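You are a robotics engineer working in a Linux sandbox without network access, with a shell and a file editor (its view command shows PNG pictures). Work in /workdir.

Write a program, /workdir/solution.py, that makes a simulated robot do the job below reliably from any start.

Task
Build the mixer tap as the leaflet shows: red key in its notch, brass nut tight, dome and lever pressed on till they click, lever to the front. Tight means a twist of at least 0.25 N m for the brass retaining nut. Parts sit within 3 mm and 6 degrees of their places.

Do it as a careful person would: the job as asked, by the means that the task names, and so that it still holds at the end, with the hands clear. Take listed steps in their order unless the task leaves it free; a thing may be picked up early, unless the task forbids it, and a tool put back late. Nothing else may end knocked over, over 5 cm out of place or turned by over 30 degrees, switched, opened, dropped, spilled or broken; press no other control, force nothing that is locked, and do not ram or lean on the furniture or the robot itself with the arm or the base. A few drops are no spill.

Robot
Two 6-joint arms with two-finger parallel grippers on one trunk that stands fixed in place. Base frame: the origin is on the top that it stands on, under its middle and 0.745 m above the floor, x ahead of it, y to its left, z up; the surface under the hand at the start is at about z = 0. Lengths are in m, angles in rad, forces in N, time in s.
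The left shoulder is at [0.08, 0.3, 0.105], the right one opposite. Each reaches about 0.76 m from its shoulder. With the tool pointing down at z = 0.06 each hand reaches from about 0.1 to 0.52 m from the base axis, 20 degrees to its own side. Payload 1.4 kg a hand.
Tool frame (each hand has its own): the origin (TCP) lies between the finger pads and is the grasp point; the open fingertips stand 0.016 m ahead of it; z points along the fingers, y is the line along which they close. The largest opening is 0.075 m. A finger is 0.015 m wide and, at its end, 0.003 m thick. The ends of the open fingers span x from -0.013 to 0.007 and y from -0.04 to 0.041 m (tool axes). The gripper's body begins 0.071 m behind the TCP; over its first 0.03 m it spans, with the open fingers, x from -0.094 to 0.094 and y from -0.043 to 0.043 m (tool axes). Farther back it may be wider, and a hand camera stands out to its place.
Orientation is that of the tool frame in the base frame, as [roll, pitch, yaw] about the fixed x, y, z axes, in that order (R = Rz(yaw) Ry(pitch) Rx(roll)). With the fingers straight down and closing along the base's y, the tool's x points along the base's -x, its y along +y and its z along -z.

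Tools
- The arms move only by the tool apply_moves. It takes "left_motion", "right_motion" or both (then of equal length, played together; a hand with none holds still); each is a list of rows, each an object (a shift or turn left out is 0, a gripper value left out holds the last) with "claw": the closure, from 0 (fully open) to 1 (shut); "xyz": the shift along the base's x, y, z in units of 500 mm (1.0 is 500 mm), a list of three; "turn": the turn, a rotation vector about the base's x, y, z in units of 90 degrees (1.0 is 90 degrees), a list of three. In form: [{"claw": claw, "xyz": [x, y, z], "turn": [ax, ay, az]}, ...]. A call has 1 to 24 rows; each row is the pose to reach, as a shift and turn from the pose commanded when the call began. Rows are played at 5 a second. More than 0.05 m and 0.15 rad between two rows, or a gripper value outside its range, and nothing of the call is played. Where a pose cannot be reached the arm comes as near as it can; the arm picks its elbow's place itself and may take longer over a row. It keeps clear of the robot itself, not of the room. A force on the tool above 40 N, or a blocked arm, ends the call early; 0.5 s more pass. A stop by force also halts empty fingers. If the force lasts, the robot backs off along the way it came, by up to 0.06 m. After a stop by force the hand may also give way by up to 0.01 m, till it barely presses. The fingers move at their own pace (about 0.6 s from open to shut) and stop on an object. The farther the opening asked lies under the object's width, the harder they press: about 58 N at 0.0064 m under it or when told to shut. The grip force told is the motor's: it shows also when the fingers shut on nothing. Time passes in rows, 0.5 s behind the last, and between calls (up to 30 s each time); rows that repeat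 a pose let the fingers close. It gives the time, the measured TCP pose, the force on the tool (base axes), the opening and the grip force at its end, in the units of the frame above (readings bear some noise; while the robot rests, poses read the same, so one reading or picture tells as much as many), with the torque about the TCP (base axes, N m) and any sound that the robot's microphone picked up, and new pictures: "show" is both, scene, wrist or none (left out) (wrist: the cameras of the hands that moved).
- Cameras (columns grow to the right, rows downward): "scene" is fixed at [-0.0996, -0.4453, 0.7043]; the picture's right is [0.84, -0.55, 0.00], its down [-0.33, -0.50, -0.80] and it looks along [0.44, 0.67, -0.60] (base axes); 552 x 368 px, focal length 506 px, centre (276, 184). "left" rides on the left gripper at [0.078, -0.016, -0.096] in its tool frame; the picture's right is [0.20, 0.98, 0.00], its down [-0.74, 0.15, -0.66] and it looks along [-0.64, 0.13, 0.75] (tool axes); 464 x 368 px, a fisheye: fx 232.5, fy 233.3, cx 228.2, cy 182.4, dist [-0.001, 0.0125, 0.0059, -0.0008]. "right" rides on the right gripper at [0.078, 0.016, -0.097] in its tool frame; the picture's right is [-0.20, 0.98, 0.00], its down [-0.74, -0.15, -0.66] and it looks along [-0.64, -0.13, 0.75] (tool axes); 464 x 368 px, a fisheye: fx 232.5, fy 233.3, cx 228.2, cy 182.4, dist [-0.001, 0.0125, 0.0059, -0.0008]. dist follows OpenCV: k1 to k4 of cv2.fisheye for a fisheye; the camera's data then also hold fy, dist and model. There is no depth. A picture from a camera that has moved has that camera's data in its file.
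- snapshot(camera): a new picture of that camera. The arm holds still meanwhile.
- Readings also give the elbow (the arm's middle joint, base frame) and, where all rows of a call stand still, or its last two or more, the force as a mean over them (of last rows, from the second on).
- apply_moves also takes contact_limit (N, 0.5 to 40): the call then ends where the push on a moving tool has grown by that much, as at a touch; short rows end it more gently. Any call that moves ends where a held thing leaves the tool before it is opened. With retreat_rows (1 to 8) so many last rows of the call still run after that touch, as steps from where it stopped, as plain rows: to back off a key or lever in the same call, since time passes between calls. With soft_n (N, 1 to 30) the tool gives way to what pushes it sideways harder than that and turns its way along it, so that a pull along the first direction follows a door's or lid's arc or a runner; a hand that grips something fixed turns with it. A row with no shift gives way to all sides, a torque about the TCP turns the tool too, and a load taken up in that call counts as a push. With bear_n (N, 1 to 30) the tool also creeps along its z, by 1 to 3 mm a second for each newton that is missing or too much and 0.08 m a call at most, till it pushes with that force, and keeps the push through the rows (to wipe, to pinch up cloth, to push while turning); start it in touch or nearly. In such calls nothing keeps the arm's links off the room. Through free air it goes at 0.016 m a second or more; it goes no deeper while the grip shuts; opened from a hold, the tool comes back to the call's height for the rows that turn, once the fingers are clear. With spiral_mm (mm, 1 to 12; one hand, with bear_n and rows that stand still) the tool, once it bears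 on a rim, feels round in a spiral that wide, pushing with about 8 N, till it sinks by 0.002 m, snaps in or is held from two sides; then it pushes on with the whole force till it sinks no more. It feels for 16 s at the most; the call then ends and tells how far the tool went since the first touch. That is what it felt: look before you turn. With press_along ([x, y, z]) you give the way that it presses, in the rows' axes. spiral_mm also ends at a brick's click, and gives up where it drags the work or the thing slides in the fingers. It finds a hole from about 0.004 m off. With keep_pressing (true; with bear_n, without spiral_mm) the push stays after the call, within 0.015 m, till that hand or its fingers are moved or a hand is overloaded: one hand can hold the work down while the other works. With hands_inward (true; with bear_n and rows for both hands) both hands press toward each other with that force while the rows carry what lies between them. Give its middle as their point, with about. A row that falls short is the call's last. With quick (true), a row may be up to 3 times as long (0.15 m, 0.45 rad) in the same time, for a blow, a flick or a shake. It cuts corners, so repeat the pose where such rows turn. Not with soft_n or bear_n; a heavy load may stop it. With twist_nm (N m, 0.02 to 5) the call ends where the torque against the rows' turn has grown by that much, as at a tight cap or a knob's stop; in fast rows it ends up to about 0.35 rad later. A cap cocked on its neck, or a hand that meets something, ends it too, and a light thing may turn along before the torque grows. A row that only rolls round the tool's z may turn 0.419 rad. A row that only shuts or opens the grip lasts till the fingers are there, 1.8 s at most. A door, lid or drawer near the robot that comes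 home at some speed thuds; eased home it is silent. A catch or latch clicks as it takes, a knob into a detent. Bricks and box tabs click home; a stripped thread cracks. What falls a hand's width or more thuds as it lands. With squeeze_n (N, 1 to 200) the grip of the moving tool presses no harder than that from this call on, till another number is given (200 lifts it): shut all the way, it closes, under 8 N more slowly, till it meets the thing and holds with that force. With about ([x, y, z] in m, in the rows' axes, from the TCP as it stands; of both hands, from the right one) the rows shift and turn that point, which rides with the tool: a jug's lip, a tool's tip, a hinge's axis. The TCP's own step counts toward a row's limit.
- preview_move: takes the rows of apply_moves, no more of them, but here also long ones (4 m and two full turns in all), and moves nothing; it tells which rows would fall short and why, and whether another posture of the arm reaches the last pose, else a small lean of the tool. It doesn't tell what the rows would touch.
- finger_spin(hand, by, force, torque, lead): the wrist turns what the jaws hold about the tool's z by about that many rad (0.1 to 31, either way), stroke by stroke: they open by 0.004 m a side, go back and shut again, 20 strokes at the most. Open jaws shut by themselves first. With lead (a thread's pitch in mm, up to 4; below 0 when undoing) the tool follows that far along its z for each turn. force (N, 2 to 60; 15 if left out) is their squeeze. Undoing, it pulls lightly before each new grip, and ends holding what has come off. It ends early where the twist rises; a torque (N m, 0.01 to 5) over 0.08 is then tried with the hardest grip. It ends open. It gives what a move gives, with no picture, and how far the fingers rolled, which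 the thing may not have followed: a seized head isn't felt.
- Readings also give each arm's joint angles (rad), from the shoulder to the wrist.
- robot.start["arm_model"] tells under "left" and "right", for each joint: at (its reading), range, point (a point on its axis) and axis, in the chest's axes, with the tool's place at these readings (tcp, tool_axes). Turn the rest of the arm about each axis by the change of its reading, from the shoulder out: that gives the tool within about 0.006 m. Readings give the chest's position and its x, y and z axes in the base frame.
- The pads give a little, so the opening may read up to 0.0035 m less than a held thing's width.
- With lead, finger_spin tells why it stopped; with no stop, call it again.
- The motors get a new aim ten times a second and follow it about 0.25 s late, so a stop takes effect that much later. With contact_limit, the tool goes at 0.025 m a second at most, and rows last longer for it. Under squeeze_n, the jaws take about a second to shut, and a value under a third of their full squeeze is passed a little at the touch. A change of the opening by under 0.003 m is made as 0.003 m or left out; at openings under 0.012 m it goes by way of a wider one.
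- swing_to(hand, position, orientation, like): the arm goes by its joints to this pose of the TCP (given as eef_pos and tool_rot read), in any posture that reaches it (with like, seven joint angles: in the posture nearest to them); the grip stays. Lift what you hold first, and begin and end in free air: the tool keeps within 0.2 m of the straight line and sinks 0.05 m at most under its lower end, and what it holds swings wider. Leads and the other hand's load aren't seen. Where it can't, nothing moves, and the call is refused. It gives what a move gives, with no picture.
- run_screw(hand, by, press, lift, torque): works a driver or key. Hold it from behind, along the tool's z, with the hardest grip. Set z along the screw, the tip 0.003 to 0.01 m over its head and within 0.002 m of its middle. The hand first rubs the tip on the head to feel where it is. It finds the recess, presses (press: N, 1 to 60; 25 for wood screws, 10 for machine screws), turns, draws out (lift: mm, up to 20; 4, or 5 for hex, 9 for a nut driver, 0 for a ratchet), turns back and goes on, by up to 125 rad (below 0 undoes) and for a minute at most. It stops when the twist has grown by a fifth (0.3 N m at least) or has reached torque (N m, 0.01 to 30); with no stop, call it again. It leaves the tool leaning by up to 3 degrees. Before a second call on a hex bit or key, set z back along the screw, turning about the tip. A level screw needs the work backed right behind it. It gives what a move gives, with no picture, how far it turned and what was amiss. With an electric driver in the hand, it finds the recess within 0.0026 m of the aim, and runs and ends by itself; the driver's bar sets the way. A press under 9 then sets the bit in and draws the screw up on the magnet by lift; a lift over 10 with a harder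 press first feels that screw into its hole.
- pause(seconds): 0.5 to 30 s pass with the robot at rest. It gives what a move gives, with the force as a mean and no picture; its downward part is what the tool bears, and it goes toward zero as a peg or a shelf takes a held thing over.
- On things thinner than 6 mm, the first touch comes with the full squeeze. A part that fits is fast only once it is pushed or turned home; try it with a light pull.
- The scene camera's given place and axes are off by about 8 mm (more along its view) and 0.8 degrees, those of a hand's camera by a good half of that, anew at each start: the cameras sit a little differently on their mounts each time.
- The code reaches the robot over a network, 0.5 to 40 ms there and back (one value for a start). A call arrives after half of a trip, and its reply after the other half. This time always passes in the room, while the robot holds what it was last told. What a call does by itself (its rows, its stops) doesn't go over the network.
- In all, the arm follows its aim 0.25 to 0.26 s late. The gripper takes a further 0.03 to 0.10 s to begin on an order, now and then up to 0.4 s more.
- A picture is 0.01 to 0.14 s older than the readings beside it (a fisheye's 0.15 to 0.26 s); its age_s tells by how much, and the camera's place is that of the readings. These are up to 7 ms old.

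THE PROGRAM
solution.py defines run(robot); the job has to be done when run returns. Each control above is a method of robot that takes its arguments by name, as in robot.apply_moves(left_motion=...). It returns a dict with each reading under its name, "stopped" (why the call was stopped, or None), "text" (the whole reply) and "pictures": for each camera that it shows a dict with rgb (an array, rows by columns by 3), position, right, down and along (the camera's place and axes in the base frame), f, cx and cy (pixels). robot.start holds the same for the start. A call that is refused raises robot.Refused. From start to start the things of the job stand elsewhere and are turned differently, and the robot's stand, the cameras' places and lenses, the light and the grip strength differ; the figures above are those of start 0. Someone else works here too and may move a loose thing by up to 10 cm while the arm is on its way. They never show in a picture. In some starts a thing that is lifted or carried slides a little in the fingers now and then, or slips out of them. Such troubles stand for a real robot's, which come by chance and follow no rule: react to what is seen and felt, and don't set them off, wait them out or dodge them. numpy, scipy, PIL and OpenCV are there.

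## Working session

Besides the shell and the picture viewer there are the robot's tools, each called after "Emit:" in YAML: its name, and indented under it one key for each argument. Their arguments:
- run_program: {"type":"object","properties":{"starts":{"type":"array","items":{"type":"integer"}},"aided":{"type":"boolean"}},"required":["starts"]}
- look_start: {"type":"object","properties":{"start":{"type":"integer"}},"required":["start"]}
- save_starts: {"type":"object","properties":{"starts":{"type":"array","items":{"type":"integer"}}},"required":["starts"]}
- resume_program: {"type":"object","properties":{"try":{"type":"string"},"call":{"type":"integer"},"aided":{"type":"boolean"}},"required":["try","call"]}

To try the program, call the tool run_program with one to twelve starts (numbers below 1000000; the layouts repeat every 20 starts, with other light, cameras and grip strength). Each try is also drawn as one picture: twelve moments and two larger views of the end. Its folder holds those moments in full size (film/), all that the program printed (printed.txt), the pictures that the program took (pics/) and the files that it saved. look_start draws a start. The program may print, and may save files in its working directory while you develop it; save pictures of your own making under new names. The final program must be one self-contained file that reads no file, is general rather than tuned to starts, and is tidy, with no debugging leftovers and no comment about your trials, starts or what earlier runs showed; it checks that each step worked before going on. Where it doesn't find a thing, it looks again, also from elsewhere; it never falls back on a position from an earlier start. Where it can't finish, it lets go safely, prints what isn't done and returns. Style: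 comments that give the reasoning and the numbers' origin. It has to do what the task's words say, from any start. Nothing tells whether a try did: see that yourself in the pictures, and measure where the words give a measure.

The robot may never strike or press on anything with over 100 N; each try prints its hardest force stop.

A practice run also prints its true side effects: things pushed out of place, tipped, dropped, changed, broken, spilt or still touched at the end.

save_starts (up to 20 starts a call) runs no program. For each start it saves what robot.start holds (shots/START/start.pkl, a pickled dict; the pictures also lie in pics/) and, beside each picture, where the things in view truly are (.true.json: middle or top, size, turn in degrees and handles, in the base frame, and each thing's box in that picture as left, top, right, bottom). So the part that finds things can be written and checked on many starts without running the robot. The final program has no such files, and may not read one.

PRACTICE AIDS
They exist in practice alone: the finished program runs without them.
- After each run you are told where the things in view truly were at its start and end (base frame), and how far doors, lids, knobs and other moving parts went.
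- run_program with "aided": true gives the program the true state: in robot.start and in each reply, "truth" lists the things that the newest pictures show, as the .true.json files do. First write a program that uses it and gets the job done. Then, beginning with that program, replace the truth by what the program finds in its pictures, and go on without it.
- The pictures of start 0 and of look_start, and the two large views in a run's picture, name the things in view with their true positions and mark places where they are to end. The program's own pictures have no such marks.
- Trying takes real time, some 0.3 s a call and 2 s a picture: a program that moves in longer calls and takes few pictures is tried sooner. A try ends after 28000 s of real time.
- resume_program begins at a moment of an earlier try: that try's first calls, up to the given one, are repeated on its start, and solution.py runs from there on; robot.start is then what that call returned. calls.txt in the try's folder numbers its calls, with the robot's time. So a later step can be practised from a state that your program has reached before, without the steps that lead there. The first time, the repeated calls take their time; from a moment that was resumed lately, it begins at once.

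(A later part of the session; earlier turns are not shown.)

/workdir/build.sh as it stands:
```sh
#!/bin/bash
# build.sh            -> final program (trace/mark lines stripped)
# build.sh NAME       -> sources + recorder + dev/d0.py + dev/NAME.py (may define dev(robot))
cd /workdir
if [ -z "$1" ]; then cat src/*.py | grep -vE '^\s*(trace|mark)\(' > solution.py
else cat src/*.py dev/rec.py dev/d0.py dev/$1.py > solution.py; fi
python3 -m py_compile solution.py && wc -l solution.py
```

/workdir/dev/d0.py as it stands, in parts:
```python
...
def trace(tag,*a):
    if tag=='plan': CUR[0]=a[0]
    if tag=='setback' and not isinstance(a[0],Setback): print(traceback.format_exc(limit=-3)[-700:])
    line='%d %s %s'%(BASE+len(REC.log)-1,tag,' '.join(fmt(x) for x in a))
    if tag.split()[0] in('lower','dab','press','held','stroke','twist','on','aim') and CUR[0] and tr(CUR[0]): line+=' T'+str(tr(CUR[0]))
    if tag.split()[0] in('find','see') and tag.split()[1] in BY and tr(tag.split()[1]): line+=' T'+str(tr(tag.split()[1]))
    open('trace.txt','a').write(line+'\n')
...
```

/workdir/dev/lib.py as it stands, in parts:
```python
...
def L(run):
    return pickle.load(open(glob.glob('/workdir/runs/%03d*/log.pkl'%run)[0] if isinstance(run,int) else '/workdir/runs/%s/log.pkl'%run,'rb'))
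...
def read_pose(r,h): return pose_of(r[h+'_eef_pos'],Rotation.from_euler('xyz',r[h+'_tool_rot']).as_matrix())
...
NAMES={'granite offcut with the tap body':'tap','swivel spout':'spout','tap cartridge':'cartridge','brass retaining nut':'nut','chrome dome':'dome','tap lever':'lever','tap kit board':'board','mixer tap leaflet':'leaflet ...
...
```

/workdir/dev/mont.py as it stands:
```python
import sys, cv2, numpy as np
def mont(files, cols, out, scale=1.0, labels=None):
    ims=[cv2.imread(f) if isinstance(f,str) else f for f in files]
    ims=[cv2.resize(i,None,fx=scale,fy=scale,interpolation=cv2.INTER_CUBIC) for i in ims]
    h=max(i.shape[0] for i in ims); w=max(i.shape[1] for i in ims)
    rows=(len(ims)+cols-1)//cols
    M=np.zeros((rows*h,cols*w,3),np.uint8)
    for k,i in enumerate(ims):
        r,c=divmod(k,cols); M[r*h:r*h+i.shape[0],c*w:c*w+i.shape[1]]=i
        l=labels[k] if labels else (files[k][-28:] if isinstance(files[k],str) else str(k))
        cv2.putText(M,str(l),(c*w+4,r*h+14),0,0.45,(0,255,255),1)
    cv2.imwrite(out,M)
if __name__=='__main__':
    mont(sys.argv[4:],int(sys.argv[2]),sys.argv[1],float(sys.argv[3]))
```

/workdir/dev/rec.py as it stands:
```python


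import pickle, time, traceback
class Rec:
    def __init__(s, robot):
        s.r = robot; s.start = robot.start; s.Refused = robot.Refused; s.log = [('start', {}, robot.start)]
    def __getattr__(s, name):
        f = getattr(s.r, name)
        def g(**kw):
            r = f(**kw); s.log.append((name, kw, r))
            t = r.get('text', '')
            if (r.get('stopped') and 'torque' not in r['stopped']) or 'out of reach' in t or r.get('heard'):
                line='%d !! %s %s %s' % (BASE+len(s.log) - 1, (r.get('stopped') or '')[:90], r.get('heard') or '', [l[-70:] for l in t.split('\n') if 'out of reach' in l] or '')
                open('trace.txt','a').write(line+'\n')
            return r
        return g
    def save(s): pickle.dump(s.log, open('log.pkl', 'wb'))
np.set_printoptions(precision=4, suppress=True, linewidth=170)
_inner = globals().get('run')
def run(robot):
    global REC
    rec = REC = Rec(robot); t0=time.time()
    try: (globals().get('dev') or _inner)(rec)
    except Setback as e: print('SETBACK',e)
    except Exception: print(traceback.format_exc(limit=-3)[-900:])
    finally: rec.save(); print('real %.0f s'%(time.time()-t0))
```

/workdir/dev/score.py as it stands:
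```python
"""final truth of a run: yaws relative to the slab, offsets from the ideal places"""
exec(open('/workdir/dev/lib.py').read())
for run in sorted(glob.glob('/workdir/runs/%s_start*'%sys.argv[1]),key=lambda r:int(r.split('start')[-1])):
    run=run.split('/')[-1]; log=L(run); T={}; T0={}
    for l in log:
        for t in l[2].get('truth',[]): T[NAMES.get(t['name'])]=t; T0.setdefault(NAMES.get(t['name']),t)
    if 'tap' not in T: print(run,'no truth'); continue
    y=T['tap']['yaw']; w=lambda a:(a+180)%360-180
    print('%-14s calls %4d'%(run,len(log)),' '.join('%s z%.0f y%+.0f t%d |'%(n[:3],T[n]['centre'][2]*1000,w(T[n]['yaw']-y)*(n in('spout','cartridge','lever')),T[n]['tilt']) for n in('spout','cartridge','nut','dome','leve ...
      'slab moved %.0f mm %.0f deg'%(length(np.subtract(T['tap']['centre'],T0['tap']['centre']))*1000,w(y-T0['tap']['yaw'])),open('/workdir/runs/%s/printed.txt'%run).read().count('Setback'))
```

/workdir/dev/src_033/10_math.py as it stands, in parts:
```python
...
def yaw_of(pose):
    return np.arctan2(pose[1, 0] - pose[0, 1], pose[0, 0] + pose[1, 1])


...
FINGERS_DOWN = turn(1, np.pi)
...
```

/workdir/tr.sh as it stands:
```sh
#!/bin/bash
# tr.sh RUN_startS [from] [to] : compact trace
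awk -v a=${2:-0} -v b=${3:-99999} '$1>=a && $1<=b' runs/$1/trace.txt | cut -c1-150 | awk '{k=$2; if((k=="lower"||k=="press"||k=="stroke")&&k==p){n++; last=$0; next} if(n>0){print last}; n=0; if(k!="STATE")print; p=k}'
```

Emit:
run_program:
  starts: [44,46,47,48,49]
  aided: true

```text
start 44: the program ran to its end; ended at 790 s after 553 calls; force stops 0; side effects: none; picture: runs/034_start44/film.png
truly, at the start (base frame, m): granite offcut with the tap body middle [0.282, -0.167, 0.078], turned 127.0 degrees; swivel spout middle [0.421, 0.133, 0.037], turned -175.0 degrees; tap cartridge middle [0.391, -0.394, 0.043], turned -91.0 degrees; brass retaining nut middle [0.409, -0.471, 0.016], turned -155.0 degrees; chrome dome middle [0.292, -0.483, 0.023], turned -91.0 degrees; tap lever middle [0.282, -0.393, 0.025], turned -91.0 degrees
truly, at the end (base frame, m): granite offcut with the tap body middle [0.282, -0.167, 0.078], turned 127.0 degrees; swivel spout middle [0.312, -0.145, 0.113], turned 127.0 degrees; chrome dome middle [0.246, -0.194, 0.144], turned -44.0 degrees; tap lever middle [0.279, -0.169, 0.177], turned 128.0 degrees; tap kit board middle [0.325, -0.183, 0.032], turned -91.0 degrees; mixer tap leaflet middle [0.608, -0.251, 0.133], turned -90.0 degrees
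Setback: the spout has slipped in the fingers on its way down
Setback: the lever does not sit as it should
The tap is built.
real 1352 s

start 46: the program ran to its end; ended at 835 s after 545 calls; force stops 0; side effects: none; picture: runs/034_start46/film.png
truly, at the start (base frame, m): granite offcut with the tap body middle [0.341, 0.111, 0.078], turned -45.0 degrees; swivel spout middle [0.329, 0.413, 0.037], turned -169.0 degrees; tap cartridge middle [0.43, -0.085, 0.043], turned 102.0 degrees; brass retaining nut middle [0.443, -0.18, 0.016], turned -24.0 degrees; chrome dome middle [0.336, -0.198, 0.023], turned -91.0 degrees; tap lever middle [0.326, -0.108, 0.025], turned -91.0 degrees; tap kit board middle [0.369, 0.102, 0.032], turned -91.0 degrees; mixer tap leaflet middle [0.647, 0.077, 0.133], turned -90.0 degrees
truly, at the end (base frame, m): granite offcut with the tap body middle [0.342, 0.111, 0.078], turned -45.0 degrees; swivel spout middle [0.316, 0.084, 0.113], turned -45.0 degrees; chrome dome middle [0.374, 0.142, 0.144], turned -61.0 degrees; tap lever middle [0.345, 0.113, 0.177], turned -45.0 degrees
Setback: stopped in row 2 (right hand): the held thing left the tool
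The tap is built.
real 1320 s

start 47: the program ran to its end; ended at 912 s after 623 calls; force stops 0; side effects: none; picture: runs/034_start47/film.png
truly, at the start (base frame, m): granite offcut with the tap body middle [0.369, 0.087, 0.078], turned 8.0 degrees; swivel spout middle [0.369, 0.49, 0.037], turned 94.0 degrees; tap cartridge middle [0.433, -0.043, 0.043], turned -88.0 degrees; brass retaining nut middle [0.445, -0.112, 0.016], turned 36.0 degrees; chrome dome middle [0.338, -0.137, 0.023], turned -88.0 degrees; tap lever middle [0.324, -0.047, 0.025], turned -88.0 degrees; tap kit board middle [0.357, 0.164, 0.032], turned -88.0 degrees; mixer tap leaflet middle [0.644, 0.157, 0.133], turned -89.0 degrees
truly, at the end (base frame, m): granite offcut with the tap body middle [0.369, 0.087, 0.078], turned 8.0 degrees; swivel spout middle [0.377, 0.051, 0.114], turned 10.0 degrees; chrome dome middle [0.363, 0.132, 0.144], turned -43.0 degrees; tap lever middle [0.369, 0.091, 0.177], turned 8.0 degrees; tap kit board middle [0.357, 0.164, 0.032], turned -88.0 degrees
Setback: the spout hangs on an edge, 33 mm over its seat
Setback: the tap is not where it was
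The tap is built.
real 1538 s

start 48: the program ran to its end; ended at 698 s after 459 calls; force stops 0; side effects: none; picture: runs/034_start48/film.png
truly, at the start (base frame, m): granite offcut with the tap body middle [0.378, 0.163, 0.078], turned -15.0 degrees; swivel spout middle [0.455, 0.445, 0.037], turned 12.0 degrees; tap cartridge middle [0.453, 0.0, 0.043], turned -90.0 degrees; brass retaining nut middle [0.455, -0.09, 0.016], turned -90.0 degrees; chrome dome middle [0.355, -0.09, 0.023], turned -90.0 degrees; tap lever middle [0.344, 0.0, 0.025], turned -90.0 degrees; tap kit board middle [0.385, 0.21, 0.032], turned -90.0 degrees; mixer tap leaflet middle [0.65, 0.157, 0.133], turned -88.0 degrees
truly, at the end (base frame, m): granite offcut with the tap body middle [0.378, 0.162, 0.078], turned -16.0 degrees; swivel spout middle [0.368, 0.127, 0.113], turned -16.0 degrees; chrome dome middle [0.391, 0.206, 0.144], turned -53.0 degrees; tap lever middle [0.379, 0.167, 0.177], turned -17.0 degrees; tap kit board middle [0.385, 0.21, 0.032], turned -90.0 degrees
The tap is built.
real 1199 s

start 49: the program ran to its end; ended at 802 s after 444 calls; force stops 0; side effects: none; picture: runs/034_start49/film.png
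truly, at the start (base frame, m): granite offcut with the tap body middle [0.277, 0.183, 0.078], turned 106.0 degrees; swivel spout middle [0.376, 0.501, 0.037], turned -170.0 degrees; tap cartridge middle [0.442, 0.015, 0.043], turned 70.0 degrees; brass retaining nut middle [0.411, -0.069, 0.016], turned 135.0 degrees; chrome dome middle [0.305, -0.09, 0.023], turned -90.0 degrees; tap lever middle [0.287, -0.017, 0.025], turned -80.0 degrees; tap kit board middle [0.335, 0.21, 0.032], turned -90.0 degrees; mixer tap leaflet middle [0.595, 0.17, 0.133], turned -90.0 degrees
truly, at the end (base frame, m): granite offcut with the tap body middle [0.277, 0.183, 0.078], turned 106.0 degrees; swivel spout middle [0.312, 0.195, 0.113], turned 108.0 degrees; chrome dome middle [0.234, 0.17, 0.144], turned -67.0 degrees; tap lever middle [0.273, 0.182, 0.177], turned 107.0 degrees; tap kit board middle [0.335, 0.21, 0.032], turned -90.0 degrees
The tap is built.
real 1297 s
```

```bash
cd /workdir; ./build.sh; python3 dev/score.py 034; for s in 44 46 47 48 49; do echo "== $s"; grep -E "setback|on tap lever|spout yaw|twist|!!" runs/034_start$s/trace.txt | cut -c1-175; done
```

```text
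2535 solution.py
034_start44    calls  554 spo z113 y+0 t2 | car z143 y+1 t0 | nut z141 y+0 t0 | dom z144 y-0 t0 | lev z177 y+1 t0 | slab moved 0 mm 0 deg 2
034_start46    calls  546 spo z113 y+0 t2 | car z143 y+0 t0 | nut z141 y+0 t0 | dom z144 y-0 t0 | lev z177 y+0 t0 | slab moved 1 mm 0 deg 1
034_start47    calls  624 spo z114 y+2 t2 | car z143 y+0 t0 | nut z141 y+0 t0 | dom z144 y-0 t0 | lev z177 y+0 t0 | slab moved 0 mm 0 deg 2
034_start48    calls  460 spo z113 y+0 t2 | car z143 y-1 t0 | nut z141 y-0 t0 | dom z144 y-0 t0 | lev z177 y-1 t0 | slab moved 1 mm -1 deg 0
034_start49    calls  445 spo z113 y+2 t1 | car z143 y-1 t0 | nut z141 y+0 t0 | dom z144 y-0 t0 | lev z177 y+1 t0 | slab moved 0 mm 0 deg 0
== 44
92 setback the spout has slipped in the fingers on its way down
163 spout yaw -53.10 0.58
171 spout yaw -0.65 0.66
397 twist [0 0.2 0.42 0.43 0.47 0.47 0.47 0.5 0.54 0.48 0.44 0.39 0.34 0.38] 13.79 T([0.246, -0.194, 0.141], -126.0, 0, 0.134)
440 !!  snap 
506 !!  snap 
510 on tap lever [-0.7 -0.6 16 1.6 -1.5 0.4] 0.54 [-0.1 -0.2 15.7 4.3 -4.9 -0] 0.69 T([0.279, -0.169, 0.177], 128.0, 0, 0.162)
510 setback the lever does not sit as it should
544 spout yaw -2.35 0.51
549 !!  pop 
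550 !!  snap 
552 spout yaw -1.00 0.55
== 46
101 spout yaw -80.26 0.54
113 spout yaw 1.10 0.56
238 !! stopped in row 2 (right hand): the held thing left the tool; the commanded pose is now the  
238 setback stopped in row 2 (right hand): the held thing left the tool
441 twist [0 0.1 0.27 0.39 0.48 0.47 0.52 0.52 0.6] 7.33 T([0.374, 0.142, 0.141], 12.0, 0, 0.134)
490 !!  snap 
536 !!  snap 
540 on tap lever [0.1 0.5 17 0.6 0.5 1] 0.57 [0.4 -0.1 17.9 0.4 2.5 0.9] 0.55 T([0.345, 0.113, 0.177], -45.0, 0, 0.162)
544 spout yaw 0.35 0.53
== 47
120 setback the spout hangs on an edge, 33 mm over its seat
197 spout yaw 46.64 0.47
206 spout yaw 0.99 0.38
209 spout yaw 0.55 0.52
217 spout yaw 40.02 0.46
450 twist [0 0.28 0.46 0.26 0.28 0.33 0.31 0.36 0.4 0.38 0.42 0.53 0.54 0.55] 12.84 T([0.363, 0.132, 0.141], 68.0, 0, 0.134)
501 !!  snap 
553 !!  snap 
557 on tap lever [0.5 0.1 18 -0.3 0.1 0.8] 0.55 [0.2 -0.1 18.1 -2.1 1 -0.2] 0.57 T([0.369, 0.091, 0.177], 8.0, 0, 0.162)
561 setback the tap is not where it was
597 spout yaw 40.50 0.49
605 spout yaw 15.40 0.60
609 spout yaw 15.41 0.64
621 spout yaw 1.21 0.45
== 48
335 twist [0 0.23 0.3 0.3 0.32 0.36 0.46 0.45 0.46 0.48 0.5 0.63] 10.79 T([0.39, 0.206, 0.141], -69.0, 0, 0.134)
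390 !!  snap 
441 !!  snap 
445 on tap lever [0.4 -0.3 16 0.3 0.4 2.3] 0.39 [0.2 -0.2 15.7 2.1 2.2 4] 0.43 T([0.379, 0.167, 0.177], -17.0, 0, 0.162)
448 spout yaw -1.42 0.53
453 !!  pop 
455 !!  snap 
457 spout yaw -0.15 0.55
== 49
171 !!   ["m can't take that pose from this posture; short by 0.0 m and 0.07 rad)"]
304 twist [0 0.27 0.5 0.63] 1.58 T([0.234, 0.17, 0.141], 135.0, 0, 0.134)
353 !!  snap 
427 !!  snap 
431 on tap lever [-0 -0.5 17.3 1.2 -0.1 0.8] 0.41 [-0 -0.1 16.8 4.6 -0.5 0.3] 0.48 T([0.273, 0.182, 0.177], 107.0, 0, 0.162)
434 spout yaw 2.06 0.43
443 spout yaw -0.09 0.55
```

```bash
cd /workdir && echo 44; ./tr.sh 034_start44 35 130 | grep -v find | head -40; echo 47; ./tr.sh 034_start47 35 240 | grep -v "find" | head -90 | cut -c1-140
```

```text
44
35 see spout [-3.2 -0.3 2.7 0.5 -0.9 0.2] 0.62 T([0.421, 0.133, 0.037], -175.0, 16, -0.036)
37 see spout [-0.4 0.1 0.4 -0.3 0.3 0.7] 0.56 T([0.421, 0.133, 0.037], -175.0, 16, -0.036)
39 see spout [-0.1 0.3 0.4 0.1 -0.9 -2] 0.52 T([0.421, 0.133, 0.037], -175.0, 16, -0.036)
43 held [-0 0 -1.3 1 -17.2 4.9] 0.55 T([0.416, 0.147, 0.054], -176.0, 29, -0.038)
45 held [-0.9 0.3 1.6 0.2 -0.3 0.8] 0.52 T([0.317, 0.114, 0.084], 179.0, 18, 0.007)
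48 lower [-0.8 0.6 6.4 0 0.2 -0.1] [4.6 -3.9 -2.2] T([0.31, 0.106, 0.042], -179.0, 16, -0.032)
52 lower [1.4 0.1 1.6 -0 -0.2 0] [-2.1 2.6 -0.8] T([0.308, 0.106, 0.038], -179.0, 16, -0.036)
55 plan spout right 1.73 24.00 True False
61 see spout [0.4 2.4 3.3 -0.5 0 0.9] 0.57 T([0.308, 0.106, 0.037], -179.0, 16, -0.036)
67 see spout [-0.2 -0.1 0.2 -0 0.1 0.1] 0.57 T([0.308, 0.106, 0.037], -179.0, 16, -0.036)
69 see spout [0.3 0.2 -0.2 -0.2 -0.3 0.3] 0.45 T([0.308, 0.106, 0.037], -179.0, 16, -0.036)
73 held [1.8 -0.3 -0.2 -0.2 -0.1 0.8] 0.61 T([0.309, 0.114, 0.077], -179.0, 17, 0.001)
75 held [0.5 -0 -0.5 -0.8 0.8 -0.8] 0.62 T([0.303, -0.147, 0.211], 127.0, 3, 0.16)
75 see tap [2.1 1.1 -0.7 0.3 -0 -0.2] 0.60
79 held [0.4 -0.1 -0.4 0.1 0.3 -0.1] 0.62 T([0.314, -0.148, 0.2], 125.0, 1, 0.153)
79 see tap [-0.7 0.7 0.2 -0 -0 0.1] 0.67
81 held [-0.1 -0.1 0 -0 -0 -0] 0.64 T([0.314, -0.147, 0.194], 125.0, 1, 0.147)
81 see tap [-0.3 0.2 0.4 -0.1 0.1 0.1] 0.71
84 lower [0.1 -0.6 2.5 0.2 0.1 -0] [1.1 0.8 -2.3] T([0.314, -0.145, 0.191], 126.0, 0, 0.145)
91 lower [0.7 -2.8 -6.1 -1.1 -0 0.2] [5.1 1.7 4.2] T([0.32, -0.146, 0.164], 122.0, 14, 0.094)
92 held [0.3 -0 1.6 -0 16.6 0.7] 0.66 T([0.32, -0.146, 0.164], 122.0, 14, 0.094)
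92 setback the spout has slipped in the fingers on its way down
110 tap [247.7 -195.7 144.6 0.2 -0.2 127.4] 0.48
112 held [-0.3 -0.3 0.4 2.3 0.1 3.4] 0.63 T([0.322, -0.222, 0.215], 70.0, 3, 0.165)
112 see tap [-1.1 0.1 1.2 -0.3 -0 0] 0.68
117 held [-0.1 0.1 -0 0.6 -0.4 0.4] 0.66 T([0.322, -0.217, 0.205], 73.0, 2, 0.156)
117 see tap [0.5 0.3 -0.2 0.2 -0.3 -0.3] 0.67
119 held [0.5 0.1 -1.3 1.1 -1.6 -0.1] 0.73 T([0.323, -0.217, 0.199], 74.0, 2, 0.15)
119 see tap [0.2 -0.3 0.2 -0.1 0.2 -0.1] 0.69
122 lower [1.4 -1 4.1 -0.1 -0.7 0.2] [-1.1 2.4 -0.9] T([0.326, -0.215, 0.193], 75.0, 1, 0.147)
47
35 see lever [1.4 -0.4 -3.1 0 0 0.7] 0.52 T([0.324, -0.047, 0.025], -88.0, 0, 0.009)
38 see lever [-0.9 -0.1 1.9 0 0 0] 0.39 T([0.324, -0.047, 0.025], -88.0, 0, 0.009)
40 see lever [0.1 -0.3 0.1 0 0 -0.2] 0.48 T([0.324, -0.047, 0.025], -88.0, 0, 0.009)
43 held [0.6 -0.3 -3.4 -0.1 -1.6 -0.2] 0.49 T([0.323, -0.048, 0.07], -89.0, 1, 0.053)
45 held [0.3 -0.4 -0.3 -0.2 -0.3 0.1] 0.52 T([0.159, -0.042, 0.071], -1.0, 2, 0.054)
47 lower [-1.2 -0.9 8.7 -0.2 0.1 0.2] [-0.4 -1.5 -2] T([0.157, -0.042, 0.026], -1.0, 2, 0.008)
53 lower [0.3 0.9 -0.3 0.1 -0.1 -0.1] [0.3 3.6 5.3] T([0.158, -0.04, 0.017], -1.0, 1, 0.0)
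56 plan spout left 0.89 20.00 True False
61 see spout [-3.3 0.4 0.7 -0.4 1.3 -2] 0.47 T([0.369, 0.49, 0.037], 94.0, 16, -0.036)
65 see spout [0.3 0.1 -0.9 -0.8 0 -0.1] 0.49 T([0.369, 0.49, 0.037], 94.0, 16, -0.036)
68 see spout [-0.2 0.2 -0.4 -0.3 0.1 -0] 0.48 T([0.369, 0.49, 0.037], 94.0, 16, -0.036)
71 held [-0.4 0.5 -0.5 0.5 -0.1 -0.1] 0.45 T([0.38, 0.493, 0.077], 94.0, 17, 0.001)
73 held [0.6 0.2 1.2 0.5 19.6 -0.4] 0.64 T([0.387, 0.061, 0.185], 18.0, 19, 0.107)
73 see tap [-0.4 -3.2 -1 -0.4 -0.3 -0] 0.61
78 held [0.3 0.2 -1.6 -0.8 -2.5 0.5] 0.66 T([0.384, 0.054, 0.203], 16.0, 3, 0.154)
78 see tap [1.5 0.3 1 -0.1 0 0] 0.60
83 held [-0.2 0 0.2 -0.3 0.1 0.2] 0.66 T([0.386, 0.053, 0.192], 16.0, 1, 0.145)
83 see tap [-0.1 -0.7 0 0.1 0.1 -0.1] 0.63
85 lower [-0.2 -0.1 1.9 0.2 0.1 0.1] [-2.4 1.4 -6.2] T([0.387, 0.052, 0.19], 16.0, 0, 0.144)
88 lower [0.4 -0.4 0.6 -0.3 -0.5 -0] [-2.5 1.5 -3] T([0.387, 0.052, 0.19], 16.0, 0, 0.144)
89 held [0 -0 -0 -0 0 0] 0.66 T([0.387, 0.052, 0.19], 16.0, 0, 0.144)
90 dab [-0.3 2.1 -0.8 0.3 0.4 0.1] [4.9 -0.4 2.7] [-0.5 0.75] T([0.386, 0.053, 0.187], 16.0, 1, 0.139)
91 dab [-1.5 -0.1 -0.3 0.1 0.2 -0.1] [0.8 1.1 1] [-0.75 0.5] T([0.386, 0.052, 0.188], 16.0, 1, 0.141)
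92 dab [-0.7 0.2 0 -0.1 -0.1 0.1] [-0.4 -0.2 -0.3] [-0.25 0.75] T([0.386, 0.052, 0.188], 16.0, 1, 0.141)
93 dab [0.6 -1.2 0.4 -0.2 -0.2 0] [1.8 0.8 1] [0.75 -1.5] T([0.387, 0.051, 0.189], 16.0, 1, 0.141)
94 dab [1.3 -1 0.1 -0.1 0.2 -0.3] [0.8 -1.2 4.1] [0.5 1] T([0.387, 0.05, 0.188], 16.0, 1, 0.141)
95 dab [-0.6 1.2 -5.1 0.4 0.7 0.1] [1.5 -1.1 -1.8] [0.5 1] T([0.387, 0.052, 0.177], 16.0, 5, 0.123)
96 lower [-0.2 -0 -9.5 0.2 0.3 0] [3 -0.7 -1.9] T([0.387, 0.052, 0.173], 16.0, 5, 0.119)
101 lower [-0.5 -0.5 -19.1 -0.3 -0.1 0.1] [2.4 -0.4 1.5] T([0.386, 0.052, 0.165], 16.0, 4, 0.112)
102 held [-0.4 -0.3 -0.6 -0.3 0.6 0.2] 0.57 T([0.386, 0.052, 0.165], 16.0, 4, 0.112)
103 dab [-0.2 0.7 -19.3 0.5 0.2 0.1] [1.6 0.5 1] [0.25 0.5] T([0.386, 0.052, 0.164], 16.0, 4, 0.112)
104 dab [-0.8 0.1 -19.8 0.6 0.2 -0] [0.6 0.1 0.4] [0.75 -0.75] T([0.386, 0.052, 0.164], 16.0, 4, 0.112)
105 dab [0 1.2 -21.3 0.2 0.2 0.3] [0.1 -0.7 -0.7] [0.75 -1] T([0.386, 0.052, 0.163], 16.0, 3, 0.111)
106 lower [-0.8 -1 -25.3 -0.4 0.1 -0.1] [3.7 -1.2 1.2] T([0.385, 0.053, 0.16], 16.0, 3, 0.109)
108 lower [-0.7 -1.1 -26.1 -0.4 0.1 -0.2] [-0.6 0.6 1.8] T([0.385, 0.053, 0.159], 16.0, 3, 0.109)
109 held [0.4 -0 -0.4 -0.6 1.3 0.5] 0.66 T([0.385, 0.053, 0.159], 16.0, 3, 0.108)
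110 dab [-0.2 0.6 -26.5 1.1 -0.1 0] [0.9 0.5 2.1] [0.5 -0.5] T([0.385, 0.053, 0.159], 16.0, 3, 0.108)
111 dab [-0.2 0.8 -28.8 0.6 0.1 0.2] [-0.2 0.1 2.8] [0.5 -0.75] T([0.386, 0.053, 0.157], 16.0, 3, 0.108)
112 lower [-0.3 -0.3 -34.4 -0.7 0.1 0.1] [-0.3 -1 -0.7] T([0.385, 0.054, 0.153], 16.0, 2, 0.106)
116 lower [-0.8 -0.9 -38.9 -0.1 -0.1 -0.3] [-2.6 2.4 2.7] T([0.385, 0.053, 0.149], 16.0, 2, 0.101)
117 held [0.1 0.1 -0.2 -0.2 0.1 0.2] 0.66 T([0.385, 0.053, 0.149], 16.0, 2, 0.101)
118 dab [-0.2 0.3 -38.7 0.5 0.2 -0.1] [-2.3 1 2.9] [0.25 0.5] T([0.385, 0.053, 0.149], 16.0, 2, 0.101)
119 dab [-0.2 0.2 -39.2 0.4 0.2 -0.1] [-2.1 1.8 3.6] [0.75 -1] T([0.385, 0.053, 0.148], 16.0, 2, 0.101)
120 dab [-0.5 -0.2 -41.9 0.2 0.1 0.3] [-2.5 2.3 1.7] [0.75 -1.25] T([0.386, 0.054, 0.146], 16.0, 2, 0.099)
120 setback the spout hangs on an edge, 33 mm over its seat
138 tap [363 131.4 145.9 -0.3 -0.1 7.4] 0.42
140 held [-0.6 -0.2 2.1 0.7 -1.7 -0.4] 0.53 T([0.425, 0.081, 0.214], 52.0, 1, 0.167)
140 see tap [2 -0.5 -2.4 0.1 -0.2 0.8] 0.59
146 held [0.4 -0.1 -0.2 0.2 -0 -0.1] 0.58 T([0.43, 0.083, 0.199], 54.0, 1, 0.152)
146 see tap [0.7 1 -0 -0.1 -0 -0] 0.65
152 held [-0.1 -0.1 0 0 0.1 -0] 0.58 T([0.431, 0.084, 0.195], 54.0, 0, 0.148)
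152 see tap [-0.4 -0.1 0.8 0.3 0.3 -0] 0.63
153 lower [1.3 0.1 3.7 -0.2 0.1 0.4] [3 -2.1 -1.2] T([0.431, 0.085, 0.193], 54.0, 1, 0.146)
156 lower [0.2 -2.2 -0.8 -0.7 -0.3 0.1] [1.7 -0.3 0.5] T([0.432, 0.084, 0.189], 54.0, 0, 0.143)
157 held [-0.4 0.1 0.4 -0.2 0.4 0.1] 0.61 T([0.432, 0.084, 0.189], 54.0, 0, 0.143)
158 dab [-1.3 1.7 -7 1.1 0.4 -0.1] [0.9 -1.4 -1.7] [0 0] T([0.429, 0.084, 0.18], 54.0, 2, 0.131)
159 lower [-0.4 0 -10.7 0.1 0.2 -0.1] [4.9 -3 0.5] T([0.428, 0.084, 0.178], 54.0, 1, 0.131)
180 lower [-1 -0.4 -67.7 -0.1 -0.1 -0] [2.7 0.1 0.3] T([0.428, 0.084, 0.122], 54.0, 1, 0.075)
181 press [0.8 0.1 -68.2 -0.2 -0.2 0.1] [1.9 -0.9 -1.7] 0.00 T([0.428, 0.084, 0.121], 54.0, 1, 0.075)
190 press [-0.1 -0.3 -76.2 -0 0.1 -0.1] [-2.8 0.5 8] 10.00 T([0.428, 0.084, 0.114], 54.0, 1, 0.067)
194 see tap [-0.5 -0.8 -2.2 -0.1 -0.1 0] 0.69
194 on tap spout [-0.4 0.5 -73.7 0.9 0.7 42.6] 0.47 [-0.5 0.4 -73.8 0.7 0.9 42.5] 0.48 T([0.428, 0.083, 0.113], 54.0, 2, 0.064)
197 see tap [0.5 -0.2 0.4 -0 -0 0] 0.80
197 spout yaw 46.64 0.47
206 see tap [-1 -0.4 1 -0.1 0.1 -0.1] 0.84
206 spout yaw 0.99 0.38
209 see tap [-1 -0.5 0.2 0 -0.1 -0] 0.75
209 spout yaw 0.55 0.52
217 see tap [-0.1 1 0.4 0.2 -0.1 0.1] 0.78
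217 spout yaw 40.02 0.46
217 plan cartridge right 3.77 20.00 False False
222 see cartridge [1.2 0.5 0.7 -0.6 -1.3 1.1] 0.70 T([0.433, -0.043, 0.043], -88.0, 0, 0.009)
226 see cartridge [0.3 0.3 -0.4 -0 -0.3 0.3] 0.62 T([0.433, -0.043, 0.043], -88.0, 0, 0.009)
228 see cartridge [-0.2 0.5 -0.1 0.1 0.1 0.1] 0.62 T([0.433, -0.043, 0.043], -88.0, 0, 0.009)
231 held [-0.4 0.1 0.1 -0.1 0.1 0] 0.64 T([0.432, -0.044, 0.094], -89.0, 0, 0.06)
233 held [0 -0.1 -0.2 0.1 0 -0] 0.56 T([0.159, 0.059, 0.085], -31.0, 1, 0.05)
235 lower [-0.3 -0.5 7.6 0.2 -0.1 0.3] [1.7 4.3 1.1] T([0.159, 0.058, 0.04], -30.0, 1, 0.006)
```

```bash
cd /workdir && cat > dev/tnut.py <<'E'
exec(open('/workdir/dev/lib.py').read())
def nut(r):
    for t in r.get('truth',[]):
        if 'nut' in t['name']: return t['yaw']
for run in sys.argv[1:]:
    log=L(run); T=[l.split() for l in open('/workdir/runs/%s/trace.txt'%run)]
    st=[int(l[0]) for l in T if l[1]=='stroke']; tw=[int(l[0]) for l in T if l[1]=='twist']
    if not tw: continue
    h='left' if 'left_motion' in log[st[0]][1] else 'right'
    print('==',run,h,'free strokes',[round(log[i][2][h+'_moment'][2],2) for i in st], 'turned',[l[2] for l in T if l[1]=='stroke'][-2:])
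    print('   ',' | '.join('%s n%s h%.1f t%.2f%s'%('G%.0f'%log[i][2][h+'_grip_force'] if 'claw' in log[i][1][h+'_motion'][0] else '',nut(log[i][2]),np.degrees(yaw_of(read_pose(log[i][2],h)@FINGERS_DOWN)),log[i][2][h+'_moment'][2],'!' if log[i][2]['stopped'] else '') for i in range(st[-1]-1,tw[-1]+3) if h+'_motion' in log[i][1] and not(len(log[i][1][h+'_motion'])==1 and i>st[-1]+4)))
E
python3 dev/tnut.py 034_start44 034_start46 034_start47 034_start48 034_start49 031_start21 031_start24 | cut -c1-900; python3 - <<'E'
import pickle
log=pickle.load(open('/workdir/runs/034_start44/log.pkl','rb'))
for i in range(355,372):
    if log[i][2]['stopped']: print(log[i][2]['text'])
print([t for t in log[400][2]['truth']][:3])
E
```

```text
== 034_start44 right free strokes [0.03, 0.06, 0.07, 0.06, 0.05, 0.05, 0.12, 0.07, 0.04, 0.08, 0.07, 0.11, -0.17] turned ['1437.95', '1445.19']
    G41 n-117.0 h90.4 t0.01 |  n-122.0 h83.3 t-0.17! | G0 n-122.0 h83.2 t-0.02 |  n-122.0 h51.0 t0.06 |  n-122.0 h50.3 t0.05 | G41 n-122.0 h50.4 t0.08 |  n-122.0 h50.0 t0.20 |  n-123.0 h49.2 t0.42 |  n-124.0 h48.0 t0.43 |  n-125.0 h46.7 t0.47 |  n-125.0 h45.8 t0.47 |  n-126.0 h44.6 t0.47 |  n-126.0 h43.6 t0.50 |  n-126.0 h42.2 t0.54 |  n-126.0 h41.1 t0.48 |  n-126.0 h39.9 t0.44 |  n-126.0 h39.0 t0.39 |  n-126.0 h37.7 t0.34 |  n-126.0 h36.4 t0.38 | G0 n-126.0 h37.4 t-0.02
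== 034_start46 left free strokes [-0.04, 0.16, 0.09, 0.14, 0.05, 0.04, 0.14, 0.11, 0.1, 0.1, 0.12, 0.09, -0.21] turned ['1342.15', '1449.27']
    G40 n122.0 h28.6 t0.01 |  n13.0 h-79.5 t-0.21! | G0 n13.0 h-78.8 t-0.07 |  n13.0 h-8.7 t-0.08 | G40 n13.0 h-8.5 t-0.06 |  n13.0 h-8.8 t0.15 |  n13.0 h-8.8 t0.10 |  n13.0 h-9.7 t0.27 |  n13.0 h-11.5 t0.39 |  n12.0 h-13.4 t0.48 |  n12.0 h-14.3 t0.47 |  n12.0 h-15.3 t0.52 |  n12.0 h-15.9 t0.52 |  n12.0 h-16.3 t0.60 | G0 n12.0 h-16.1 t-0.02
== 034_start47 left free strokes [0.02, 0.15, 0.14, 0.13, 0.11, 0.11, 0.06, 0.07, 0.12, 0.12, 0.12, -0.25] turned ['1326.15', '1441.25']
    G42 n-176.0 h31.7 t0.00 |  n71.0 h-83.6 t-0.25! | G0 n71.0 h-83.6 t0.01 |  n71.0 h-7.6 t-0.07 |  n71.0 h-8.1 t-0.03 | G42 n71.0 h-8.2 t-0.06 |  n71.0 h-8.5 t0.28 |  n71.0 h-9.4 t0.46 |  n71.0 h-12.5 t0.26 |  n71.0 h-14.0 t0.28 |  n70.0 h-14.8 t0.33 |  n70.0 h-15.6 t0.31 |  n70.0 h-16.5 t0.36 |  n70.0 h-17.4 t0.40 |  n70.0 h-18.0 t0.38 |  n70.0 h-19.2 t0.42 |  n70.0 h-19.8 t0.53 |  n69.0 h-20.2 t0.54 |  n68.0 h-21.3 t0.55 | G0 n68.0 h-20.8 t-0.03
== 034_start48 left free strokes [0.13, 0.06, 0.09, 0.06, 0.12, 0.07, 0.03, 0.1, 0.01, 0.11, 0.11, 0.11, -0.08] turned ['1432.74', '1450.32']
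    G41 n-52.0 h45.3 t-0.07 |  n-64.0 h27.8 t-0.08! | G0 n-64.0 h27.8 t-0.02 |  n-64.0 h6.4 t0.10 |  n-64.0 h5.6 t0.03 | G41 n-64.0 h5.4 t0.05 |  n-64.0 h4.9 t0.23 |  n-64.0 h3.3 t0.30 |  n-65.0 h1.5 t0.30 |  n-65.0 h0.1 t0.32 |  n-66.0 h-1.1 t0.36 |  n-66.0 h-1.6 t0.46 |  n-66.0 h-2.3 t0.45 |  n-67.0 h-3.7 t0.46 |  n-68.0 h-4.3 t0.48 |  n-68.0 h-5.0 t0.50 |  n-69.0 h-5.8 t0.63 | G0 n-69.0 h-5.2 t-0.07
== 034_start49 left free strokes [0.07, 0.14, 0.11, 0.13, 0.0, 0.1, 0.16, 0.14, 0.1, 0.07, 0.12, 0.11, 0.14, -0.26] turned ['1358.11', '1445.33']
    G42 n-136.0 h16.3 t-0.01 |  n135.0 h-70.7 t-0.26! | G0 n135.0 h-70.5 t-0.07 |  n135.0 h-17.7 t-0.07 |  n135.0 h-18.4 t0.01 | G41 n135.0 h-18.3 t-0.03 |  n135.0 h-18.5 t0.27 |  n135.0 h-19.0 t0.50 |  n135.0 h-20.0 t0.63 | G0 n135.0 h-19.7 t-0.01
== 031_start21 left free strokes [0.07, 0.11, 0.15, 0.13, 0.09, 0.11, 0.09, 0.14, 0.1, 0.04, 0.12, 0.14, -0.2] turned ['1342.46', '1444.40']
    G43 n46.0 h9.3 t0.00 |  n-54.0 h-91.6 t-0.20! | G0 n-54.0 h-91.5 t-0.04 |  n-54.0 h-27.0 t-0.09 |  n-54.0 h-27.6 t0.01 | G42 n-54.0 h-27.8 t-0.04 |  n-54.0 h-28.0 t0.15 |  n-54.0 h-29.1 t0.27 |  n-55.0 h-30.5 t0.38 |  n-56.0 h-32.0 t0.50 |  n-56.0 h-32.9 t0.55 | G0 n-56.0 h-32.8 t0.01
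== 031_start24 right free strokes [0.01, 0.07, 0.02, 0.11, 0.05, 0.08, 0.06, 0.05, 0.06, 0.09, 0.14, 0.07, 0.13, -0.12] turned ['1363.59', '1445.53']
    G40 n-20.0 h82.4 t0.06 |  n-98.0 h0.1 t-0.12! | G0 n-98.0 h0.0 t-0.05 |  n-98.0 h47.9 t-0.08 | G42 n-98.0 h48.1 t0.07 |  n-98.0 h47.8 t0.14 |  n-98.0 h47.8 t0.12 |  n-99.0 h46.6 t0.34 |  n-101.0 h44.9 t0.41 |  n-101.0 h44.2 t0.40 |  n-102.0 h43.3 t0.42 |  n-102.0 h42.7 t0.52 |  n-102.0 h42.3 t0.48 |  n-103.0 h40.8 t0.44 |  n-103.0 h39.8 t0.45 |  n-103.0 h39.3 t0.44 |  n-103.0 h38.1 t0.48 |  n-103.0 h37.4 t0.52 |  n-103.0 h36.2 t0.48 | G0 n-103.0 h37.0 t-0.02
time_s: 542.2
left_eef_pos: [0.31, 0.5026, 0.2361]
left_tool_rot: [2.793, 0.231, 2.062]
left_contact_force: [0.1, -0.4, -0.5]
left_moment: [0.0, 0.02, 0.02]
left_gripper_width: 0.0748
left_grip_force: 0.1
left_joint angles: [-0.695, -0.037, 0.0, 1.44, 1.429, 1.288, -1.689]
left_elbow: [0.0682, 0.307, 0.369]
right_eef_pos: [0.2463, -0.1892, 0.1592]
right_tool_rot: [-3.11, 0.461, -1.681]
right_contact_force: [-2.5, 0.4, -0.1]
right_moment: [0.0, -0.14, -0.17]
right_gripper_width: 0.0476
right_grip_force: 39.8
right_joint angles: [0.41, -0.365, 0.0, 1.988, 1.25, 1.192, -0.991]
right_elbow: [-0.008, -0.3302, 0.3521]
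right joints allow a turn about the tool's z of: [3.491, -1.047]
chest position: [-0.0001, -0.0, 0.1048]
chest axes: [[1.0, 0.0, 0.0], [0.0, 1.0, 0.0], [0.0, 0.0, 1.0]]
stopped in row 3 (right hand): the torque grew by the amount asked; the commanded pose is now the measured one
[{'name': 'granite offcut with the tap body', 'centre': [0.282, -0.167, 0.078], 'size': [0.25, 0.17, 0.133], 'yaw': 127.0, 'tilt': 0, 'foot_top_z': [0.011, 0.144]}, {'name': 'swivel spout', 'centre': [0.312, -0.146, 0.113], 'size': [0.051, 0.213, 0.091], 'yaw': 126.0, 'tilt': 2, 'foot_top_z': [0.065, 0.162]}, {'name': 'tap cartridge', 'centre': [0.248, -0.193, 0.143], 'size': [0.035, 0.038, 0.067], 'yaw': 128.0, 'tilt': 0, 'foot_top_z': [0.109, 0.176]}]
```

```bash
cd /workdir && cat > /tmp/f.py <<'E'
exec(open('/workdir/dev/lib.py').read())
def th(r,k):
    for t in r.get('truth',[]):
        if k in t['name']: return t
for run,a,b in (('034_start44',544,553),('034_start48',448,458),('031_start23',443,452),('034_start49',434,444)):
    log=L(run); print(run)
    for i in range(a,b):
        n,kw,r=log[i]; h='left' if 'left_motion' in kw else 'right'; rows=kw[h+'_motion']; s=th(r,'spout'); d=th(r,'dome')
        print('  ',i,len(rows),'claw %.2f'%rows[0]['claw'] if 'claw' in rows[0] else (np.array(rows[-1].get('xyz',[0,0,0]))*500).round(1),(np.array(r[h+'_eef_pos'])*1000).round(1),np.round(r[h+'_contact_force']),'g%.0f'%r[h+'_grip_force'],r.get('heard') or '',s and (s['centre'],s['yaw'],s['tilt']),d and d['centre'][2])
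print('spout yaw over time')
for run in ['034_start%d'%s for s in (44,46,48,49)]+['031_start%d'%s for s in (21,22,23,24,25,26,28,29,30,31)]:
    log=L(run); ns=[int(l.split()[0]) for l in open('/workdir/runs/%s/trace.txt'%run) if 'STATE fitted' in l]; out=[]
    first=[int(l.split()[0]) for l in open('/workdir/runs/%s/trace.txt'%run) if 'plan cartridge' in l and int(l.split()[0])>=ns[0]][0]
    for n in [first]+ns[1:]+[len(log)-1]:
        T={}
        for l in log[:n+1]:
            for t in l[2].get('truth',[]): T[NAMES.get(t['name'])]=t
        out.append((T['spout']['yaw']-T['tap']['yaw']+180)%360-180)
    print(run,out,[l.split()[3] for l in open('/workdir/runs/%s/trace.txt'%run) if 'spout yaw' in l])
E
python3 /tmp/f.py | cut -c1-190
```

```text
034_start44
   544 2 [0 0 0] [ 366.1 -102.2  205.7] [-0. -1. -1.] g0  ([0.313, -0.147, 0.113], 126.0, 1) 0.144
   545 1 [  2.4   1.1 -22.3] [370.2 -99.9 180.7] [4. 3. 3.] g0  ([0.313, -0.147, 0.113], 126.0, 1) 0.144
   546 1 [ -1.8  -1.2 -22.2] [ 367.8 -100.9  160.7] [2. 1. 2.] g0  ([0.313, -0.147, 0.113], 126.0, 1) 0.144
   547 2 claw 1.00 [ 367.5 -101.   161. ] [-1. -2. -0.] g12  ([0.313, -0.147, 0.113], 125.0, 1) 0.144
   548 1 [-2.8  5.  -2.5] [365.7 -98.7 160.8] [ 2. -0.  2.] g12  ([0.312, -0.146, 0.113], 126.0, 1) 0.144
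   549 1 [-1.   2.7 -2.3] [364.5 -96.3 160.2] [4. 2. 6.] g11 pop ([0.312, -0.145, 0.113], 127.0, 2) 0.144
   550 2 claw 0.27 [364.3 -95.3 158.7] [ 0. -1.  0.] g0 snap ([0.312, -0.145, 0.113], 127.0, 2) 0.144
   551 4 [-0.2 -0.4 49.8] [363.7 -94.4 205.4] [-6. -4. -6.] g0  ([0.312, -0.145, 0.113], 127.0, 2) 0.144
   552 2 [0 0 0] [363.8 -95.1 205.5] [-1.  0. -1.] g0  ([0.312, -0.145, 0.113], 127.0, 2) 0.144
034_start48
   448 2 [0 0 0] [349.7  62.9 207.6] [ 1. -1.  1.] g0  ([0.367, 0.128, 0.113], -16.0, 2) 0.144
   449 2 [ -5.2  -1.1 -29.4] [345.5  61.5 175.1] [ 2. -0.  2.] g0  ([0.367, 0.128, 0.113], -16.0, 2) 0.144
   450 1 [ -0.9   0.2 -21.8] [343.5  62.3 153.5] [ 2. -1.  2.] g0  ([0.367, 0.128, 0.113], -16.0, 2) 0.144
   451 2 claw 1.00 [343.6  61.8 154.4] [ 1. -1.  1.] g11  ([0.367, 0.128, 0.113], -17.0, 2) 0.144
   452 1 [ 4.6 -1.2 -1.2] [344.9  61.5 154.2] [-2.  3.  0.] g10  ([0.367, 0.128, 0.113], -16.0, 1) 0.144
   453 1 [ 3.3 -0.9 -1. ] [345.7  62.1 153.7] [-4.  1.  0.] g9 pop ([0.367, 0.128, 0.113], -16.0, 2) 0.144
   454 1 [ 2.5 -1.5 -0.5] [348.3  61.1 153.6] [-3.  1.  0.] g10  ([0.368, 0.127, 0.113], -16.0, 2) 0.144
   455 2 claw 0.27 [351.   58.6 151.6] [-1. -1.  0.] g0 snap ([0.368, 0.127, 0.113], -16.0, 2) 0.144
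   456 4 [ 0.2  0.8 49.7] [352.7  57.7 200.8] [-2.  2. -4.] g0  ([0.368, 0.127, 0.113], -16.0, 2) 0.144
   457 2 [0 0 0] [352.5  57.5 200.7] [-2.  1. -1.] g0  ([0.368, 0.127, 0.113], -16.0, 2) 0.144
031_start23
   443 9 [-121.1   86.   -21.3] [239.8 202.  201.4] [ 1. -1.  2.] g0  ([0.294, 0.158, 0.113], -126.0, 1) 0.144
   444 2 [0 0 0] [239.8 202.1 201.4] [ 0. -1.  2.] g0  ([0.294, 0.158, 0.113], -126.0, 1) 0.144
   445 2 [  1.7   1.1 -27.4] [241.8 203.3 173.6] [ 4. -1.  4.] g0  ([0.294, 0.158, 0.113], -126.0, 1) 0.144
   446 1 [ -0.2  -0.4 -24.5] [242.6 202.9 148.8] [1. 0. 2.] g0  ([0.294, 0.158, 0.113], -126.0, 1) 0.144
   447 2 claw 1.00 [241.9 203.5 148.5] [-1. -0.  0.] g7  ([0.294, 0.159, 0.113], -127.0, 1) 0.144
   448 1 [-4.9 -6.8  0.6] [237.4 197.8 148.7] [-2.  1.  0.] g6 pop ([0.292, 0.156, 0.113], -124.0, 1) 0.144
   449 1 [-0.4 -1.1  0.4] [236.4 196.4 148.9] [-0.  2.  1.] g6  ([0.291, 0.155, 0.113], -124.0, 1) 0.144
   450 2 claw 0.27 [236.4 196.4 148.9] [-1.  1. -1.] g0 snap ([0.291, 0.155, 0.113], -124.0, 1) 0.144
   451 4 [ 0.2  0.5 49.7] [236.3 196.3 199.1] [-1.  3. -5.] g0  ([0.291, 0.155, 0.113], -124.0, 1) 0.144
034_start49
   434 2 [0 0 0] [377.3 218.2 201.5] [-2. -0. -2.] g0  ([0.312, 0.195, 0.113], 108.0, 2) 0.144
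   435 2 [  2.1   2.9 -26.4] [380.5 220.6 175.7] [1. 1. 1.] g0  ([0.312, 0.195, 0.113], 108.0, 2) 0.144
   436 2 [ -1.1   0.3 -25.5] [379.8 220.2 148.3] [ 4. -1.  3.] g0  ([0.312, 0.195, 0.113], 108.0, 2) 0.144
   437 2 claw 1.00 [379.4 220.2 148. ] [-1.  0. -0.] g7  ([0.311, 0.197, 0.113], 109.0, 2) 0.144
   438 1 [ 1.6 -4.5  2.2] [379.9 215.6 148.6] [-3.  1. -1.] g6  ([0.312, 0.195, 0.114], 108.0, 1) 0.144
   439 1 [1.1 0.1 1.6] [380.2 214.7 149.3] [-2. -1. -2.] g6  ([0.312, 0.194, 0.114], 107.0, 1) 0.144
   440 1 [0.8 1.  0.9] [380.7 215.2 149.4] [-2. -1. -1.] g7  ([0.312, 0.194, 0.114], 107.0, 1) 0.144
   441 2 claw 0.27 [382.1 216.7 151.6] [ 0. -0. -0.] g0  ([0.312, 0.195, 0.113], 108.0, 1) 0.144
   442 4 [-0.4  0.3 49.7] [382.8 217.5 202.8] [-4.  0. -3.] g0  ([0.312, 0.195, 0.113], 108.0, 1) 0.144
   443 2 [0 0 0] [382.9 217.4 202.9] [-1. -1. -2.] g0  ([0.312, 0.195, 0.113], 108.0, 1) 0.144
spout yaw over time
034_start44 [0.0, 0.0, -1.0, -1.0, -1.0, 0.0] ['-53.10', '-0.65', '-2.35', '-1.00']
034_start46 [1.0, 1.0, 1.0, 0.0, 0.0, 0.0] ['-80.26', '1.10', '0.35']
034_start48 [-1.0, 0.0, 0.0, 0.0, 0.0, 0.0] ['-1.42', '-0.15']
034_start49 [1.0, 1.0, 1.0, 1.0, 2.0, 2.0] ['2.06', '-0.09']
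031_start21 [0.0, 0.0, 0.0, 0.0, 0.0, 0.0] ['-66.21', '-1.05', '-1.33', '-3.31', '-1.31', '-0.01']
031_start22 [1.0, 0.0, 0.0, 0.0, -2.0, 1.0] ['-3.22', '-0.10']
031_start23 [-3.0, -3.0, -3.0, -3.0, -3.0, -1.0] ['-3.11', '-0.69']
031_start24 [0.0, 0.0, -1.0, -1.0, -1.0, 0.0] ['-15.13', '-1.05', '-2.18', '-0.96']
031_start25 [1.0, 0.0, 0.0, 0.0, 1.0, 1.0] ['4.96', '1.32', '0.66']
031_start26 [0.0, 0.0, 1.0, 1.0, 1.0, 1.0] ['2.92', '-0.08', '0.99']
031_start28 [1.0, 3.0, 2.0, 3.0, 3.0, 0.0] ['4.26', '1.37']
031_start29 [0.0, 1.0, 1.0, 1.0, 2.0, 2.0] ['-0.05']
031_start30 [0.0, 0.0, 0.0, -1.0, -1.0, -1.0] ['-81.16', '-0.22', '-0.36']
031_start31 [1.0, 1.0, 1.0, 1.0, 2.0, 1.0] ['1.58', '0.84']
```

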